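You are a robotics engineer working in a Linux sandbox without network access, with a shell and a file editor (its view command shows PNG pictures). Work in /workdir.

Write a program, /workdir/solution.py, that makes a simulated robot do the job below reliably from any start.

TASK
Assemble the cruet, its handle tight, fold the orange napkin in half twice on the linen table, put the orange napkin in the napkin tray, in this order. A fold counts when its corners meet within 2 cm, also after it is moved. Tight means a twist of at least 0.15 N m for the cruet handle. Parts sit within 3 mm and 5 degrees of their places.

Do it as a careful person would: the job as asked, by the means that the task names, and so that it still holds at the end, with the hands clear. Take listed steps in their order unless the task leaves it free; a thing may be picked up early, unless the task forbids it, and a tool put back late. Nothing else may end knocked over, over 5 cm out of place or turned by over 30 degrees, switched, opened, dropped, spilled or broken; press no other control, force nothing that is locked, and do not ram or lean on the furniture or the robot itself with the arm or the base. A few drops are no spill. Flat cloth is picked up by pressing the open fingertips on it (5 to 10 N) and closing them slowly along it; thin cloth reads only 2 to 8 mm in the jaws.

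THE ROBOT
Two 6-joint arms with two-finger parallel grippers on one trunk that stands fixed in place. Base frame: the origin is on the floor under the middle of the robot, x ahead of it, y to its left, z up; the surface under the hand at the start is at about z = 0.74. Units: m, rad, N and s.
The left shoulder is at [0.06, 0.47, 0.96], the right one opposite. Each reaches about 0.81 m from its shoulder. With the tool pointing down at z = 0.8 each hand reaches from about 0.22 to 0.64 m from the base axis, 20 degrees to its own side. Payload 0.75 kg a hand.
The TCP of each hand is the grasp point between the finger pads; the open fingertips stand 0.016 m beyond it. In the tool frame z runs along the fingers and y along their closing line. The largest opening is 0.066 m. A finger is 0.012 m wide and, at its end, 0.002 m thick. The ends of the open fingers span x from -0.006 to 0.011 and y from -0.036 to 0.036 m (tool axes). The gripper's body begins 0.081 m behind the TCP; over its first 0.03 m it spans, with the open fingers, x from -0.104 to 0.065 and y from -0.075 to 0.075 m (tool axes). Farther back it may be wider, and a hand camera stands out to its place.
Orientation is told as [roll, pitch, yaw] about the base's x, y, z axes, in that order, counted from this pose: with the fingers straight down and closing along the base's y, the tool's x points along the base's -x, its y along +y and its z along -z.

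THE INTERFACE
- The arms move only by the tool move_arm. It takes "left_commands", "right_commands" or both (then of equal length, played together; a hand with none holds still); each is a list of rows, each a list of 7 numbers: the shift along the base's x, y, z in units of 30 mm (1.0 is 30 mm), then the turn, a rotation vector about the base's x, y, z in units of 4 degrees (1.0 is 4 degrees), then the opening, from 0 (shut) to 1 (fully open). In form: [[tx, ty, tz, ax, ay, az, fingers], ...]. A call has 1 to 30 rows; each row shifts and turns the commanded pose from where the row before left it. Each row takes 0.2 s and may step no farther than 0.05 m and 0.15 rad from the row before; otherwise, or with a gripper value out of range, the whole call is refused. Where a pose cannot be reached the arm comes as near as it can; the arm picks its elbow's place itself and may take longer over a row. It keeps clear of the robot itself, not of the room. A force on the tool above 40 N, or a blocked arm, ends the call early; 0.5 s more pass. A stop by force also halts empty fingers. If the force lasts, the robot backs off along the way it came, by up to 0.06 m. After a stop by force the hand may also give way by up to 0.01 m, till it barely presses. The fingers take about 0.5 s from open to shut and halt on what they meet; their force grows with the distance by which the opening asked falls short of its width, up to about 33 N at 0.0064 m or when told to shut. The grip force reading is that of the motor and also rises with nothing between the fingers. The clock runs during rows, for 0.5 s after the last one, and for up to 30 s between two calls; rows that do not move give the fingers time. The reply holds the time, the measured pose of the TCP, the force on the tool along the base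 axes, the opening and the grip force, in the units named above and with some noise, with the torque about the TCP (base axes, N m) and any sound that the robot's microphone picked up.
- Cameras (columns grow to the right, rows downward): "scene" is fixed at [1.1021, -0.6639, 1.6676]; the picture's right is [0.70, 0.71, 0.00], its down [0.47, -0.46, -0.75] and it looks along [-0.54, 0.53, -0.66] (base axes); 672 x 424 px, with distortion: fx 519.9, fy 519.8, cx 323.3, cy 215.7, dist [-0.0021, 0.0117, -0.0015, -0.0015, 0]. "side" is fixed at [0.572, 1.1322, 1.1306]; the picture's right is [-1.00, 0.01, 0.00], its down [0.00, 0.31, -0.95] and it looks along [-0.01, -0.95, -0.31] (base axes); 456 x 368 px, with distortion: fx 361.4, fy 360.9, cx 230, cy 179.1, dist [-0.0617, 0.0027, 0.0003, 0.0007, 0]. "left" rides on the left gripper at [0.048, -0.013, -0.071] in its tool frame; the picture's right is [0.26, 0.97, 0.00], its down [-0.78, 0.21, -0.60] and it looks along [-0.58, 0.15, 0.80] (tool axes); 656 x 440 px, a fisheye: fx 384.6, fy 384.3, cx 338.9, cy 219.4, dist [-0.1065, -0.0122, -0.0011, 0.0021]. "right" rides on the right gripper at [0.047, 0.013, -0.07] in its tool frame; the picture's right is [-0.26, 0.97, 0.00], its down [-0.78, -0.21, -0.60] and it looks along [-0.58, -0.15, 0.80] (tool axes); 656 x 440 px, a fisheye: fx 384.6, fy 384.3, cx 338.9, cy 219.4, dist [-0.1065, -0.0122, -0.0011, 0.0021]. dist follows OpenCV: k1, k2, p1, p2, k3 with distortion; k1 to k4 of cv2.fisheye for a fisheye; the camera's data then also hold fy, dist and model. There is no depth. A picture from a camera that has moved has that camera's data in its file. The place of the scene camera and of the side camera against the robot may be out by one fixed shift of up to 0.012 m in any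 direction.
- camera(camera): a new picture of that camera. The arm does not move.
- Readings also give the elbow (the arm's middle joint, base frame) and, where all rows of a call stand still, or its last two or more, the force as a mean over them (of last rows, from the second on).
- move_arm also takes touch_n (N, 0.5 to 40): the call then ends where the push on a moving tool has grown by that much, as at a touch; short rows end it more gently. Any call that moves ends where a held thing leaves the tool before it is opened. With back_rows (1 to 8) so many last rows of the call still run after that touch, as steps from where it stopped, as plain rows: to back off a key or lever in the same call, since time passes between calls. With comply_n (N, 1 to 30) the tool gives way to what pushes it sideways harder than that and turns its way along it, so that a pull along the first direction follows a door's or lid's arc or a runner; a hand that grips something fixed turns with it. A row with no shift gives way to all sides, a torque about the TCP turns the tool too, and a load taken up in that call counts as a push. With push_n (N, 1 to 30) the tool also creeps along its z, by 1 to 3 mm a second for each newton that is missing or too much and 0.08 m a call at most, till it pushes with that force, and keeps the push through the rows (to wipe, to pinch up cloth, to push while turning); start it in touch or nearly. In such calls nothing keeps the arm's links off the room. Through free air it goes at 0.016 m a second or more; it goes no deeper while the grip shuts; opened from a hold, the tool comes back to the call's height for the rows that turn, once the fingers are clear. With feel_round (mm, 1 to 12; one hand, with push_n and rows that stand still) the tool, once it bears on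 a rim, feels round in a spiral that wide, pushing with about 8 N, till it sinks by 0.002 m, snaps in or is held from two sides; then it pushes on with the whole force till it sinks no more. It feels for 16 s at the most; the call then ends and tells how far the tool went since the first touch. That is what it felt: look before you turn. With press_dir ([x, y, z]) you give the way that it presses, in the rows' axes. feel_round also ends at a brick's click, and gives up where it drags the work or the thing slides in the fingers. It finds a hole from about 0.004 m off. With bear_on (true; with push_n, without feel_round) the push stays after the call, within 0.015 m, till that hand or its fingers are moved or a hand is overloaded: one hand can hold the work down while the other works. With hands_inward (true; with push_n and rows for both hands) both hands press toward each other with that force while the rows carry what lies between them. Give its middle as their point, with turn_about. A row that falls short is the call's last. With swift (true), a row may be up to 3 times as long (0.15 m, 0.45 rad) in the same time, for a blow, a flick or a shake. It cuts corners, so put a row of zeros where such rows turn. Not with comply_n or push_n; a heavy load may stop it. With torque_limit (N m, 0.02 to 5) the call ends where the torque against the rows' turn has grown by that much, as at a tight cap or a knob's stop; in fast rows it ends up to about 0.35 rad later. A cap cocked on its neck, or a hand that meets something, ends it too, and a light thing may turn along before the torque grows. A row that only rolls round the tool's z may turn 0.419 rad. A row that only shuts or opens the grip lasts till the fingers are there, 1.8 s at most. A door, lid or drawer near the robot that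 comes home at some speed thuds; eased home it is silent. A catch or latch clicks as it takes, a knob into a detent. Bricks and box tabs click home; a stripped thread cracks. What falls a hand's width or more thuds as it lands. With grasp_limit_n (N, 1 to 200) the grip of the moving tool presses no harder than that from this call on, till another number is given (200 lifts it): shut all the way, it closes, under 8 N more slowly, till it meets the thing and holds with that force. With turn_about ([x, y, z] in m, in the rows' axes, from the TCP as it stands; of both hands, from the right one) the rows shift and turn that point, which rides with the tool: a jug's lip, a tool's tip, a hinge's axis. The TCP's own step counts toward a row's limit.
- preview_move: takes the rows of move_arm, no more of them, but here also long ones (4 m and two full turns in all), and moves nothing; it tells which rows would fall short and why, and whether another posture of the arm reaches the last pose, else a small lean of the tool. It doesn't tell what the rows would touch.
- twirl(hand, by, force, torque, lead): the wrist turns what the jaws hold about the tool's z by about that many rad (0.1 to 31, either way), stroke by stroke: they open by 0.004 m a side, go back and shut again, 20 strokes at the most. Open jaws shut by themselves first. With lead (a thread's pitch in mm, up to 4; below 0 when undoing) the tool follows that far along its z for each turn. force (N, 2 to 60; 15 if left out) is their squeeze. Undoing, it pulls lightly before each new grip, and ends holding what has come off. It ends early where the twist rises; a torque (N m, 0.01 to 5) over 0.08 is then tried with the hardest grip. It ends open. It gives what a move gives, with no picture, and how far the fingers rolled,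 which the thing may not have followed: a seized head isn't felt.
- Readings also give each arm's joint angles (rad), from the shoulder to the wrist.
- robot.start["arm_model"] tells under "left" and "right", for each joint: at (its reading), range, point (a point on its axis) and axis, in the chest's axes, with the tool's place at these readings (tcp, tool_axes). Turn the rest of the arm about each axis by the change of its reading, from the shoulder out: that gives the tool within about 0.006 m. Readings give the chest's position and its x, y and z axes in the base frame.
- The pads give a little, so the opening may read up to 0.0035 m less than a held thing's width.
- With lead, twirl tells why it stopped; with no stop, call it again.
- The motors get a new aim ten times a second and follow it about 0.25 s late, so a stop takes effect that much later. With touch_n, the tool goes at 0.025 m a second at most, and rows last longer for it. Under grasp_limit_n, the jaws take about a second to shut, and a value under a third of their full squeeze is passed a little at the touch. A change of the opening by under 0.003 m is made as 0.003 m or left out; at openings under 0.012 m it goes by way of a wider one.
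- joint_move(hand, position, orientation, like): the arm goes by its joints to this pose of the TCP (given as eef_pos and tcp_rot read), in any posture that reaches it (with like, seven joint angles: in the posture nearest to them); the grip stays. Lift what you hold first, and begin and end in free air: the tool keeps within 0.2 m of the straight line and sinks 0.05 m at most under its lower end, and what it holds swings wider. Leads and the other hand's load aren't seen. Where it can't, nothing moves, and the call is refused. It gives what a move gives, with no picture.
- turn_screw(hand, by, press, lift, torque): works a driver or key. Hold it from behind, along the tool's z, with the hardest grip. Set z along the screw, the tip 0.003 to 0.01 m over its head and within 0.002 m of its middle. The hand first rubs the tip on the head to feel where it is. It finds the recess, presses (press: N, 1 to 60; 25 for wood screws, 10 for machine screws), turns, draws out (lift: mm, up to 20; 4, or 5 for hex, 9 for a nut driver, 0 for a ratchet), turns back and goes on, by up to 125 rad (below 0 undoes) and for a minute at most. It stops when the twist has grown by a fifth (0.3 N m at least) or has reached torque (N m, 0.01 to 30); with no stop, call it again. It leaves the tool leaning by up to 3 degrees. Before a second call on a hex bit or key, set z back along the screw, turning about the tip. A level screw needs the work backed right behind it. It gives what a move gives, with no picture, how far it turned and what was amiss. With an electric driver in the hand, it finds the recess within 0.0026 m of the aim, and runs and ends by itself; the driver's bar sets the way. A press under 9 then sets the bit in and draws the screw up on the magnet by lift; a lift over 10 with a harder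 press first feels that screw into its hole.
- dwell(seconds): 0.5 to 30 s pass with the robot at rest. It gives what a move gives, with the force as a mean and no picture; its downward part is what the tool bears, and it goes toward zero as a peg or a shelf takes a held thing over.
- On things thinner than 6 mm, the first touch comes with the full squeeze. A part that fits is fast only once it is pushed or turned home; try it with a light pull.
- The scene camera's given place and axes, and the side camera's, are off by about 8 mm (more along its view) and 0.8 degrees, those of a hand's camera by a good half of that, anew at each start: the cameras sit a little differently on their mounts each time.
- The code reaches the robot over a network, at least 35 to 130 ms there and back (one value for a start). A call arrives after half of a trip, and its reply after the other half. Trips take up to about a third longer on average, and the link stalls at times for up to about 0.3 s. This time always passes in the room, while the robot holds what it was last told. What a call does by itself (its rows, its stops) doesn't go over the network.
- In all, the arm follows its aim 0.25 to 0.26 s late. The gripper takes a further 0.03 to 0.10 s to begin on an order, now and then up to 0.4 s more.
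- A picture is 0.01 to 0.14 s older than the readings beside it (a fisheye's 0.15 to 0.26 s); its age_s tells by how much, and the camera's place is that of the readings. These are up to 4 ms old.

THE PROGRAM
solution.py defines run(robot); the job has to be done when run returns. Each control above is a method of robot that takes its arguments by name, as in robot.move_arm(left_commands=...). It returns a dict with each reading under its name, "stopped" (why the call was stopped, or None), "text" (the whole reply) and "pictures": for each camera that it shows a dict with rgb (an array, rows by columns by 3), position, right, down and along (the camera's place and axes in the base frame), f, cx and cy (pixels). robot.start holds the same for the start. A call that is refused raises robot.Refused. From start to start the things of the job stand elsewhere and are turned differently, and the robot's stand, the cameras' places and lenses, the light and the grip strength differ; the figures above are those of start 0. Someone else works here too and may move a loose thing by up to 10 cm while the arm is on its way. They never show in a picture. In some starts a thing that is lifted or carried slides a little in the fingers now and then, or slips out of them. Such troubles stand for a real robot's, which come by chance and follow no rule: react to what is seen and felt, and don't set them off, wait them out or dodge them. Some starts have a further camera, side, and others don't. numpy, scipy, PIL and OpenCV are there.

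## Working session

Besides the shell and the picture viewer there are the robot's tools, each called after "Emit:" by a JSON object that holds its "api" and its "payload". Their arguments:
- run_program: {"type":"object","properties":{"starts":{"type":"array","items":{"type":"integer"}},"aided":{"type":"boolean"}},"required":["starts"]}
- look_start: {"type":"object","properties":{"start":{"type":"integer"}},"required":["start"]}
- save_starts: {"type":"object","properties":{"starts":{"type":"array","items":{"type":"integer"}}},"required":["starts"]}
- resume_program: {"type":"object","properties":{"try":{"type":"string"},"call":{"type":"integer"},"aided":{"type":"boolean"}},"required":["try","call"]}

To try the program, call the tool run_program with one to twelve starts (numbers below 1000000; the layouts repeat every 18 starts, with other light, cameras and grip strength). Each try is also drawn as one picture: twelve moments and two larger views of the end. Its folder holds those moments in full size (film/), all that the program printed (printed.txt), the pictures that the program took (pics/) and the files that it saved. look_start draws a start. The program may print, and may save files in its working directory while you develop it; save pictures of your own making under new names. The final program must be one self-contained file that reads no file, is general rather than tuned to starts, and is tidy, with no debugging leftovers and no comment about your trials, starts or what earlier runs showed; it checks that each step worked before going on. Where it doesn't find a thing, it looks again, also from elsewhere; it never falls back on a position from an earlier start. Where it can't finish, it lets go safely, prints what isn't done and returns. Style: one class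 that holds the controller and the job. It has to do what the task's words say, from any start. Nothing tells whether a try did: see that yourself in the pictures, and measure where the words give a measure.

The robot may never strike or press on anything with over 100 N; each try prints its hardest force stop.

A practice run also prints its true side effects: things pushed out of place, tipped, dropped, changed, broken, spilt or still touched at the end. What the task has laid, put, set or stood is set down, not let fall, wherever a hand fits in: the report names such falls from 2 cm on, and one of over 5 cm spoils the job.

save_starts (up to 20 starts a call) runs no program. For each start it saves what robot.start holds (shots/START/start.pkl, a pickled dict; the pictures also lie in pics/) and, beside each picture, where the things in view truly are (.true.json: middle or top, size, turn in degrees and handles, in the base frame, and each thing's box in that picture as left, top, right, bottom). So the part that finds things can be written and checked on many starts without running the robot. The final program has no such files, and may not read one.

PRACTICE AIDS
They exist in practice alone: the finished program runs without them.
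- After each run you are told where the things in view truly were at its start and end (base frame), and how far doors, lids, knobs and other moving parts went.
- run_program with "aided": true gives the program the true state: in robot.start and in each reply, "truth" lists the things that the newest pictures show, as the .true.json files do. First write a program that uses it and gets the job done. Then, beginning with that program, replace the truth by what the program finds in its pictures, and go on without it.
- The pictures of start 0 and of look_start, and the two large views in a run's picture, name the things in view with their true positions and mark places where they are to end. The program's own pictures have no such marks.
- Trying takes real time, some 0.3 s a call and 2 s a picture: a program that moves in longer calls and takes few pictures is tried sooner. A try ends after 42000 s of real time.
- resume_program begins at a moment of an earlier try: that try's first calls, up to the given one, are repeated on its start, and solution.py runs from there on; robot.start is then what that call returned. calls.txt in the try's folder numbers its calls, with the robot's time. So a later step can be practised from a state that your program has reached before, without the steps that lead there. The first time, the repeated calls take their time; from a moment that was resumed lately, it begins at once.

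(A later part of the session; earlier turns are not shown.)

```bash
cd /workdir && ls && wc -l src/*.py dev/*.py
```

```text
__pycache__
build.sh
dev
job.py
mont.py
pics
rep.sh
runs
shots
solution.py
src
start0
tmp
   138 src/10_head.py
   392 src/20_geom.py
   279 src/30_control.py
   129 src/40_see.py
    50 src/45_survey.py
   199 src/50_cruet.py
    30 src/60_napkin_see.py
   271 src/70_napkin.py
   104 dev/ba.py
    39 dev/ba2.py
    36 dev/ba3.py
    15 dev/bench.py
    28 dev/dry.py
     4 dev/ed.py
    68 dev/exp.py
    97 dev/flip.py
    34 dev/geo.py
    91 dev/hang.py
    26 dev/kin.py
    17 dev/lint.py
    77 dev/n2.py
    76 dev/n3.py
   130 dev/n4.py
    31 dev/n5.py
    38 dev/n6.py
    69 dev/nap.py
    20 dev/off.py
    45 dev/rec.py
    49 dev/tr.py
    15 dev/views.py
    14 dev/vw.py
  2611 total
```

```bash
cd /workdir && cat src/10_head.py src/70_napkin.py
```

```text
"""Assemble the cruet, fold the orange napkin twice and lay it in the napkin tray."""
import re
from types import SimpleNamespace as Record

import cv2
import numpy as np
from scipy.optimize import least_squares
from scipy.spatial.transform import Rotation

HANDS = ("left", "right")
UP = np.array([0.0, 0.0, 1.0])
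UPRIGHT = np.eye(3)
FINGERS_DOWN = np.diag([-1.0, 1.0, -1.0])
JOINTS = [0, 1, 3, 4, 5, 6]           # the readings that belong to real joints
OPENING = 0.066
TIP = 0.016                           # fingertips beyond the TCP
TIPS = np.array([0.0033, 0, TIP])     # their middle, in the tool frame
TABLE_Z = 0.74
TRAY_Z = TABLE_Z + 0.004              # floor of the cruet tray
CLOTH_Z = TABLE_Z + 0.001
SIDE = {"left": 1, "right": -1}

# A joint rests off its aim by its sag and its friction; both grow with gravity's lever (m).
SAG = np.array([0.0, 0.026, 0.018, 0.063, 0.040, 0.0])
FRICTION = np.array([0.0045, 0.001, 0.0, 0.0033, 0.0024, 0.0057])
FRICTION_BY_LEVER = np.array([0.0, 0.0154, 0.028, 0.058, 0.018, 0.0])

# How far an arm may be from its model (joints, shift, base tilt, turn of its camera), and the scene camera.
ARM_DOUBT = np.r_[np.radians([1.2, 0.5, 0.5, 3, 3, 3]), [0.004] * 3, np.radians([0.3, 0.3, 0.4, 0.4, 0.4])]
SCENE_DOUBT = np.r_[[0.01] * 3, [0.012] * 3]

# How far a thing's place (3) and turn (3) may be from where it is expected.
ROUGH = [0.02, 0.02, 0.01, 0.06, 0.06, 0.2]
STANDING = [0.01, 0.01, 0.0015, 0.002, 0.002, 0.1]
GRIPPED = [0.005, 0.001, 0.005, 0.004, 0.04, 0.001]

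# Merits of a match between a shape and a picture.
LIKELY, SURE = 0.45, 0.6
NO_MATCH = Record(merit=0.0)

# Straight edges of a finger's silhouette and two convex blocks that cover it:
# tool frame, y counted outward from the pad.
FINGER_EDGES = np.array([[(15.48, 17.39, -20), (8.2, 1.69, 16)],
                         [(7.5, 0.07, 15.86), (-1, 0.07, 15.86)],
                         [(-1.62, 0.07, 15.86), (-15.74, 3.94, -25)]]) / 1000
FINGER_BLOCKS = np.array([
    [(8.5, 0, 16), (-2, 0, 16), (8.5, 2, 16), (-2, 2, 16),
     (20, 5, -42), (20, 28, -42), (-22, 5, -42), (-22, 28, -42)],
    [(-22, 5, -42), (-22, 30, -42), (28, 6, -45), (28, 32, -45),
     (28, 7, -64), (28, 32, -64), (-32, 8, -70), (-32, 45, -70)]]) / 1000


def turned_shape(solids, circles, rims=()):
    """A thing made of upright tubes (x, y, inner r, outer r, z0, z1) with circular edges (x, y, r, z)."""
    return Record(solids=np.array(solids) / 1000, circles=np.array([*rims, *circles]) / 1000, rims=len(rims))


def pot_shape(r):
    return turned_shape([(0, 0, 0, r, 0, 46), (0, 0, 0, 0.8 * r, 52, 58)],
                        [(0, 0, 0.8 * r, 58), (0, 0, 0.8 * r, 52), (0, 0, r, 46), (0, 0, r, 1.3)])


# grip_z: height of the fingertips on the part; seat: its place on the stand (m).
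PARTS = {
    "column": Record(shape=turned_shape([(0, 0, 0, 10.3, 0, 55)], [(0, 0, 10.3, 55), (0, 0, 3.1, 55), (0, 0, 10.3, 0)]),
                     radius=0.0103, height=0.055, grip_z=0.02, seat=np.array([0, 0, 0.012]), colour="brown"),
    "handle": Record(shape=turned_shape([(0, 0, 0, 12.5, 20, 35.7), (0, 0, 0, 11, 0, 10.5), (0, 0, 0, 9, 36, 39)],
                                        [(0, 0, 12.5, 35.7), (0, 0, 12.5, 20), (0, 0, 11, 10.5), (0, 0, 11, 0)]),
                     radius=0.0125, height=0.041, grip_z=0.007, seat=np.array([0, 0, 0.067]), colour="gold"),
    "mustard": Record(shape=pot_shape(23.9), radius=0.024, height=0.062, grip_z=0.02,
                      seat=np.array([-0.0333, -0.0333, 0.012]), colour="gold"),
    "oregano": Record(shape=pot_shape(18.4), radius=0.0185, height=0.062, grip_z=0.02,
                      seat=np.array([-0.0333, 0.0333, 0.012]), colour="green"),
    "pepper": Record(shape=pot_shape(20.9), radius=0.021, height=0.062, grip_z=0.02,
                     seat=np.array([0.0333, 0.0333, 0.012]), colour="black"),
    "salt": Record(shape=pot_shape(16), radius=0.016, height=0.062, grip_z=0.02,
                   seat=np.array([0.0333, -0.0333, 0.012]), colour="white"),
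}
POTS = ("mustard", "oregano", "pepper", "salt")
RINGS = [(*PARTS[name].seat[:2] * 1000, PARTS[name].radius * 1000 + 4) for name in POTS]
RING_Z = 0.024
ROD_Z = 0.078
THREAD_Z = 0.070
CLEAR_Z = TRAY_Z + ROD_Z + 0.013      # above all of the cruet but its fitted handle
STAND_RADIUS = 0.0764
STROKE = 4.4                          # of the wrist when it screws the handle on
TIGHT = 0.25                          # twist to reach, with a margin for the noise of its reading
STAND = turned_shape(
    [(0, 0, 0, 76.4, 9, 12), (0, 0, 0, 2.8, 12, 76)] + [(x, y, r - 3.5, r, 12, 24) for x, y, r in RINGS],
    [(0, 0, 76.4, 12.3)] + [(x, y, r - inset, z) for x, y, r in RINGS for inset, z in ((3.5, 24), (0, 12.3), (3.5, 12))],
    [(x, y, r, 24) for x, y, r in RINGS])
BRASS = np.array([0.3, 0.7, -0.8])    # colour weights under which a ring's rim stands out

HALF = 0.177                          # of the napkin's side
RIM, RIM_Z = 0.23, TABLE_Z + 0.03     # the napkin tray's rim

# Where the arms reach well: the middle of the open napkin's near hem and of the folded one's, each facing
# into the cloth, and the point to which the strip's end is drawn before it is turned over.
OPEN_HEM = Record(origin=np.array([0.352, -0.01, CLOTH_Z]), yaw=0.0)
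FOLDED_HEM = Record(origin=np.array([0.452, -0.1, CLOTH_Z]), yaw=0.94)
FAR_END = Record(origin=np.array([0.48, -0.05, CLOTH_Z]), yaw=-0.25)
RAISED_CORNER = np.array([0.395, -0.115, TABLE_Z + 0.16])
STRIP = 0.168
CREEP = (-0.003, -0.009, 0.025)


def under(slant, roll, gap=0.0, opening=0.06, height=0.003, grip=(0.025, 0.024), lean=0.0, pitch=0.78, spin=0.0):
    """A way to slip the lower finger under a raised hem.

    slant, roll: of the hand as it enters; gap: how far from the raised point; height: of the lower finger's tip;
    grip: how far from the corner's two edges; lean: of the hand as it looks; pitch, spin: of the tool."""
    return Record(**locals())


UNDER_PLEAT = under(0.25, 0.5, gap=0.03, opening=0.055)
UNDER_CORNER = under(0.3, 0.6, gap=0.078, opening=OPENING, height=0.005)
UNDER_FOLD = under(0.5, 0.4, gap=0.03, grip=(0.022, 0.024), lean=0.4)
UNDER_SIDE = under(0.0, 0.35, opening=0.055, grip=(0.028, 0.085), spin=np.pi)
UNDER_PAIR = under(0.72, 0.3, gap=0.045, grip=(0.022, 0.024), lean=0.35, pitch=0.68, spin=np.pi)

# Paths of the fingertips (ahead, height, pitch and the left hand's roll), with a look before each new leg.
LAYING = (((0.01, 0.32), (0.065, 0.285), (0.16, 0.19, 0.1)),
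          ((0.175, 0.128, 0.2), (0.125, 0.09, 0.5), (0.065, 0.035, 0.4, 0.2)),
          ((0.029, 0.012, 0.15, 0.1),))
FLIPPING = (((-0.215, 0.16, -0.15),),
            ((-0.16, 0.137, -0.4), (-0.1, 0.078, -0.5), (-0.07, 0.048, -0.5)),
            ((-0.038, 0.018, -0.55), (-0.024, 0.006, -0.55)))
CARRYING = ((-0.17, 0.085, 0.7), (-0.06, 0.08, 0.7), (0.02, 0.05, 0.6), (0.06, 0.014, 0.3))


class Unfinished(Exception):
    """A step that could not be done."""


class Missed(Unfinished):
    """A try at the napkin that failed and may be made again."""



    # ---- Taking hold of cloth ----

    def press(self, hand, pose):
        """Go down from a pose until the fingertips press with about 7 N; returns the place that they are kept from."""
        self.settle(hand, pose, TIPS, 0.0015)
        level, depth = self.tips(hand)[2], 0.012
        for _ in range(4):
            self.lower(hand, depth, step=0.004)
            level -= depth
            depth = 0.0045 - (self.tips(hand)[2] - level)
            if depth < 0.0008:
                break
        return at_height(self.tips(hand), level)

    def outward(self, hand, place):
        return bearing(heading(place - self.arms[hand].true.points[0]))

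    def pinch(self, hand, poses, openings, give=0.0):
        """Press the fingertips down from the first pose and shut them slowly, along the others."""
        (place, tool), self.arms[hand].opening = poses[0], openings[0]
        self.move(*[{hand: (place + rise * UP, tool)} for rise in (0.06, 0.005)], step=0.02)
        shift = self.press(hand, poses[0]) - place - tool @ TIPS + give - 0.003 * self.outward(hand, place)
        self.follow({hand: [(place + shift, tool) for place, tool in poses]}, rest=5, openings=openings)
        self.check_hold([hand])

    def nip(self, hand, spot, yaw):
        """Pinch up a pleat that runs along yaw."""
        self.pinch(hand, [self.tips_at(hand, spot + 0.009 * UP, pointing_down(yaw))] * 7, np.linspace(0.044, 0, 7))

    def scoop(self, hand, spot, yaw, slope=0.0):
        """Take up an edge on the left of yaw: one finger rests on a spot while the other sweeps the edge up to it."""
        openings = np.linspace(0.062, 0, 9)
        poses = [self.tips_at(hand, off(Record(origin=spot, yaw=yaw), 0, opening / 2, 0.01),
                              turn(-tilt * bearing(yaw)) @ pointing_down(yaw))
                 for opening, tilt in zip(openings, slope + np.linspace(0.01, 0.05, 9))]
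        self.pinch(hand, poses, openings, 0.003 * bearing(yaw - np.pi / 2))

    def spade_pose(self, hand, corner, style, ahead, aside, height=0.004, roll=0.0):
        """The pose with the fingers slanting one above the other, the lower one's tip ahead and inboard of a corner."""
        side = SIDE[hand]
        tool = pitched(hand, corner.yaw - side * (style.slant + 0.8 * roll), style.pitch, 0.0, style.spin - side * roll)
        return off(corner, ahead, -side * aside, height) + (style.opening / 2 + 0.002) * upper_side(tool) - tool @ TIPS, tool

    def slip_under(self, hand, corner, style, entry):
        """Slip the lower finger under a raised edge, so far from its corner, and slide it to where it is to grip."""
        self.arms[hand].opening = style.opening
        goals = [{hand: self.spade_pose(hand, corner, style, *point)} for point in (
            (-0.02, entry - 0.008, 0.035, style.roll), (-0.022, entry, style.height, style.roll),
            (0.018, entry, style.height, style.roll), (0.018, max(entry - 0.04, style.grip[1]), 0.004, style.roll / 3), style.grip)]
        self.move(*goals[:2])
        self.move(*goals[2:], step=0.01)

    def grip_corner(self, hand, corner, style):
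        """Shift along the edge that lies on the lower finger until its corner is seen where it should be, and grip."""
        (ahead, aside), outward, side = style.grip, np.arange(0, 0.045, 0.001), SIDE[hand]
        for attempt in range(4):
            line = np.array([[off(corner, ahead + 0.01, side * (out - aside), 0.007) for out in outward]])
            margin = outward[cloth_votes(self.look(hand), line)[0] > 0].max(initial=0)
            if abs(margin - aside) < 0.0055 or attempt == 3:
                break
            corner.origin = off(corner, 0, side * (margin - aside))
            self.move({hand: self.spade_pose(hand, corner, style, ahead, aside)}, step=0.005)
        self.grips[hand] = Record(margin=margin, spin=style.spin)
        return self.shut_on_lower_finger(hand, corner, style)

    def shut_on_lower_finger(self, hand, corner, style):
        (place, tool), openings = self.spade_pose(hand, corner, style, *style.grip), np.linspace(style.opening, 0, 7)
        self.follow({hand: [(place + (opening - openings[0]) / 2 * upper_side(tool), tool) for opening in openings]},
                    rest=5, openings=openings)
        self.check_hold([hand])

    def hover(self, hand, corner, style, height):
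        spot = off(corner, 0, SIDE[hand] * (height - 0.05), height)
        self.move({hand: self.holding(hand, spot, pitched(hand, corner.yaw, 0.15, style.lean, style.spin))}, step=0.035)

    def find_corner(self, hand, corner, style):
        """The place of a corner, seen from close above."""
        side, self.arms[hand].opening = SIDE[hand], OPENING
        self.hover(hand, corner, style, 0.06)
        seen = fit_edges([self.look(hand)], corner, [(0.06, 0), (0, 0), (0, -0.04 * side)][::side], 0.05, 0.5)
        if not seen:
            raise Missed("a corner of the napkin is not where it should be")
        return seen.origin

    def take_corner(self, hand, corner, raised, style):
        """Grip a corner flat, by way of a raised point of its hem."""
        place = self.find_corner(hand, corner, style)
        corner = Record(origin=place, yaw=heading(raised - place) + SIDE[hand] * np.pi / 2)
        self.slip_under(hand, corner, style, norm((raised - place)[:2]) - style.gap)
        self.grip_corner(hand, corner, style)
        return corner

    def holding(self, hand, spot, tool, way=None):
        """The pose with the fingertips at a spot, leaning that way, or from the shoulder, as far as it takes to reach."""
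        axis = np.cross(self.outward(hand, spot) if way is None else way, UP)
        poses = [(spot - leaning @ TIPS, leaning) for leaning in (turn(lean * axis) @ tool for lean in np.arange(0, 1.1, 0.03))]
        return next((pose for pose in poses if self.reaches(hand, pose)), poses[-1])

    def check_hold(self, hands):
        if not all(0.0011 < self.width(hand) < 0.014 for hand in hands):
            raise Missed("the napkin is not in the fingers")

    def drop_flaps(self, poses, way, width):
        """Open the hands with the fingers on the cloth's side at rest, so that the held corners fall flat that way."""
        openings = np.linspace(0, width, 5)
        paths = {}
        for hand, (place, tool) in poses.items():
            aside = at_height(tool[:, 1] * np.sign(tool[:, 1] @ way), abs(tool[2, 1]))
            paths[hand] = [self.holding(hand, place + tool @ TIPS + opening / 2 * aside, tool) for opening in openings]
        self.follow(paths, rest=3, openings=openings)
        self.lift_off(poses, 0.004 * way)

    def lift_off(self, hands, shift=0.0):
        self.move(*[{hand: self.holding(hand, self.tips(hand) + shift + rise * UP, self.pose(hand)[1]) for hand in hands}
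                    for rise in (0.005, 0.08)], step=0.015)

    def let_go(self, hands):
        self.set_opening(hands, 0.06)
        self.lift_off(hands)

    # ---- Folding the napkin ----

    def slide_napkin(self, hem):
        """Slide the open napkin under the fingertips until its near hem lies where both hands can slip under it."""
        def at(hand, frame, height):
            spot = off(frame, 0.21, 0.12 * SIDE[hand], height)
            return self.tips_at(hand, spot, pointing_down(heading(self.outward(hand, spot))))

        self.set_opening(HANDS, 0.015, rows=1)
        self.move(*[{hand: at(hand, hem, height) for hand in HANDS} for height in (0.1, 0.02)])
        shift, spin = OPEN_HEM.origin - hem.origin, OPEN_HEM.yaw - hem.yaw
        frames = [Record(origin=hem.origin + t * shift, yaw=hem.yaw + t * spin) for t in np.linspace(0, 1, 20)]
        levels = {hand: self.press(hand, at(hand, hem, 0.01))[2] - TABLE_Z for hand in HANDS}
        self.follow({hand: [at(hand, frame, levels[hand]) for frame in frames] for hand in HANDS})
        self.lift_off(HANDS)

    def take_hem(self, hem):
        """Take the near hem by its corners: each hand in turn raises it for the other."""
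        self.nip("left", off(hem, 0.012), hem.yaw)
        tool = turn(-0.65 * bearing(hem.yaw)) @ pointing_down(hem.yaw - 0.25)
        self.move({"left": self.holding("left", off(hem, 0.02, 0, 0.06), tool)}, step=0.015)
        corner = Record(origin=off(hem, -0.015, -0.135), yaw=hem.yaw - 0.1)
        self.take_corner("right", corner, off(hem, 0.008), UNDER_PLEAT)
        self.let_go(["left"])
        corner = Record(origin=off(hem, -0.02, 0.13), yaw=hem.yaw + 0.1)
        self.hover("left", corner, UNDER_CORNER, 0.1)
        self.move({"right": self.holding("right", RAISED_CORNER, pitched("right", 0.3, -0.1, 0.3))})
        self.take_corner("left", corner, RAISED_CORNER - [0.022, 0, 0], UNDER_CORNER)

    def hem_poses(self, hem, ahead, height, pitch=0.0, lean=0.28):
        """Poses that hold the hem by its corners, ahead of the line on which it is to lie."""
        shift = self.grips["right"].margin - self.grips["left"].margin
        return {hand: self.holding(hand, off(hem, ahead, (shift + SIDE[hand] * self.span) / 2, height),
                                   pitched(hand, hem.yaw, pitch, lean, grip.spin), bearing(hem.yaw) if pitch < 0 else None)
                for hand, grip in self.grips.items()}

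    def lower_hem(self, hem):
        """The hem that lies on the table under the hands."""
        views = [self.look(camera) for camera in ("scene", *HANDS)]
        return fit_edges(views, hem, [(0.05, HALF), (0, HALF), (0, -HALF), (0.05, -HALF)], 0.06, 0.15) or hem

    def stretch(self, hem, length, *point):
        """Part the hands until the edge between them holds them back."""
        for self.span in length - sum(grip.margin for grip in self.grips.values()) + np.arange(-0.012, 0.05, 0.007):
            self.move(self.hem_poses(hem, *point), step=0.018, rest=2)
            lag = self.span - norm(self.tips("left") - self.tips("right"))
            if lag > 0.005:
                break
        self.span -= lag - 0.002
        self.check_hold(HANDS)

    def hang(self):
        """Lift the napkin over the place where it is to lie."""
        self.stretch(OPEN_HEM, 2 * HALF, 0.05, 0.13)
        self.move(self.hem_poses(OPEN_HEM, 0.09, 0.35), self.hem_poses(FOLDED_HEM, 0, 0.35), step=0.02, rest=10)

    def lay_folded(self):
        """Lay the lower half of the hanging napkin down and bring the upper half back over it."""
        hem = FOLDED_HEM
        for index, leg in enumerate(LAYING):
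            hem = self.lower_hem(hem) if index else hem
            aim = Record(origin=off(hem, *CREEP[:2]), yaw=hem.yaw + CREEP[2])
            self.move(*[self.hem_poses(aim, *point) for point in leg], step=0.012)
        self.drop_flaps(self.hem_poses(aim, *LAYING[-1][-1]), -bearing(hem.yaw), 0.04)

    def take_pair(self, fold, pair):
        """The left hand scoops up the fold and raises the strip's end for the right to grip its two open corners."""
        fold.origin = self.find_corner("left", fold, UNDER_PAIR)
        self.scoop("left", off(fold, 0.017, -0.048), fold.yaw)
        top = off(fold, 0.023, -0.07, 0.06)
        self.move({"left": self.holding("left", top, turn(-0.55 * bearing(fold.yaw)) @ pointing_down(fold.yaw))}, step=0.015)
        pair.origin = self.take_corner("right", pair, top - 0.02 * bearing(fold.yaw), UNDER_FOLD).origin

    def propping(self, corner, style):
        """The pose in which the right hand holds its corner a little above the table and leaves room for the left."""
        tool = turn(0.7 * bearing(corner.yaw)) @ pitched("right", corner.yaw + style.slant, 0.4)
        return self.holding("right", off(corner, *style.grip, 0.035), tool)

    def take_fold(self, fold, pair):
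        """The left hand lets the fold go and grips its corner flat, by way of the hem that the right holds up."""
        poses = {"left": self.holding("left", off(fold, 0.015, -0.055, 0.04), self.pose("left")[1])}
        self.move({"right": self.propping(pair, UNDER_FOLD), **poses}, step=0.01)
        self.drop_flaps(poses, bearing(fold.yaw + np.pi / 2), 0.05)
        fold = Record(origin=off(fold, -0.005, -0.02), yaw=fold.yaw)
        self.take_corner("left", fold, off(pair, 0.006, 0.024), UNDER_PAIR)

    def far_end(self, end, radius):
        """The strip's end that lies on the table, found by its two free corners."""
        half = STRIP / 2
        views, pair = [self.look(camera) for camera in ("scene", *HANDS)], Record(origin=off(end, 0, -half), yaw=end.yaw)
        pair = fit_edges(views, pair, [(-0.08, 0), (0, 0), (0, 0.16)], radius, 4 * radius) or pair
        return Record(origin=off(pair, 0.003, half - 0.003), yaw=pair.yaw + 0.01)

    def flip_end(self):
        """Draw the strip within reach by its near end and turn that end over onto the far one."""
        end = FAR_END
        self.stretch(end, STRIP, -0.17, 0.09, 0.2, 0.42)
        for leg, radius in zip(FLIPPING, (0.0, 0.07, 0.03)):
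            end = self.far_end(end, radius) if radius else end
            self.move(*[self.hem_poses(end, *point, 0.42) for point in leg], step=0.012)
        self.drop_flaps(self.hem_poses(end, *FLIPPING[-1][-1], 0.42), bearing(end.yaw), 0.04)

    def near_hem(self):
        napkin = self.find_napkin()
        return Record(origin=napkin.corners[:2].mean(0), yaw=heading(napkin.corners[0] - napkin.corners[1]) - np.pi / 2)

    def first_fold(self):
        hem = self.near_hem()
        if norm(hem.origin - OPEN_HEM.origin) > 0.015 or abs(hem.yaw) > 0.05:
            self.slide_napkin(hem)
            hem = self.near_hem()
        self.take_hem(hem)
        self.hang()
        self.lay_folded()

    def second_fold(self):
        strip = self.find_napkin(FOLDED_HEM.yaw - np.pi / 2)
        fold, pair = [Record(origin=corner, yaw=strip.yaw) for corner in strip.corners[:2]]
        self.take_pair(fold, pair)
        self.take_fold(fold, pair)
        self.flip_end()

    # ---- Putting the napkin away ----

    def take_side(self, square):
        """Grip all layers flat at the middle of the first fold, which the right hand raises by the second."""
        spine = Record(origin=square.corners[0], yaw=square.yaw)
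        side = Record(origin=off(spine, HALF), yaw=spine.yaw - np.pi / 2)
        self.scoop("right", off(spine, 0.045, -0.028), spine.yaw + np.pi / 2, 0.03)
        self.move({"right": self.holding("right", off(spine, 0.04, -0.035, 0.055), pitched("right", spine.yaw, 0.55, 0.4))}, step=0.01)
        self.move({"left": self.spade_pose("left", side, UNDER_SIDE, -0.08, 0.06, 0.12)}, step=0.035)
        self.slip_under("left", side, UNDER_SIDE, 0.105)
        self.move({"right": self.holding("right", off(spine, 0.04, -0.035, 0.02), pitched("right", spine.yaw, 0.55, 0.4))}, step=0.01)
        self.shut_on_lower_finger("left", side, UNDER_SIDE)
        self.drop_flaps({"right": self.pose("right")}, -bearing(spine.yaw), 0.05)
        self.move({"right": self.holding("right", off(spine, 0, -0.25, 0.22), pointing_down(0.9))}, step=0.04)
        return side

    def lay_in_tray(self, side, tray):
        """Draw the folded napkin over the tray's rim and lay it down on the floor of the tray."""
        def at(spot, yaw, pitch):
            return {"left": self.holding("left", spot, pitched("left", yaw, pitch, 0.0, UNDER_SIDE.spin))}

        path = [at(off(tray, ahead, 0, height), tray.yaw - np.pi, pitch) for ahead, height, pitch in CARRYING]
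        self.move(at(self.tips("left") + 0.03 * UP, side.yaw, 0.7), *path, step=0.012)
        self.drop_flaps(path[-1], bearing(tray.yaw), 0.03)

    def put_away(self):
        tray = self.find_tray()
        self.lay_in_tray(self.take_side(self.find_napkin(FAR_END.yaw)), tray)
```

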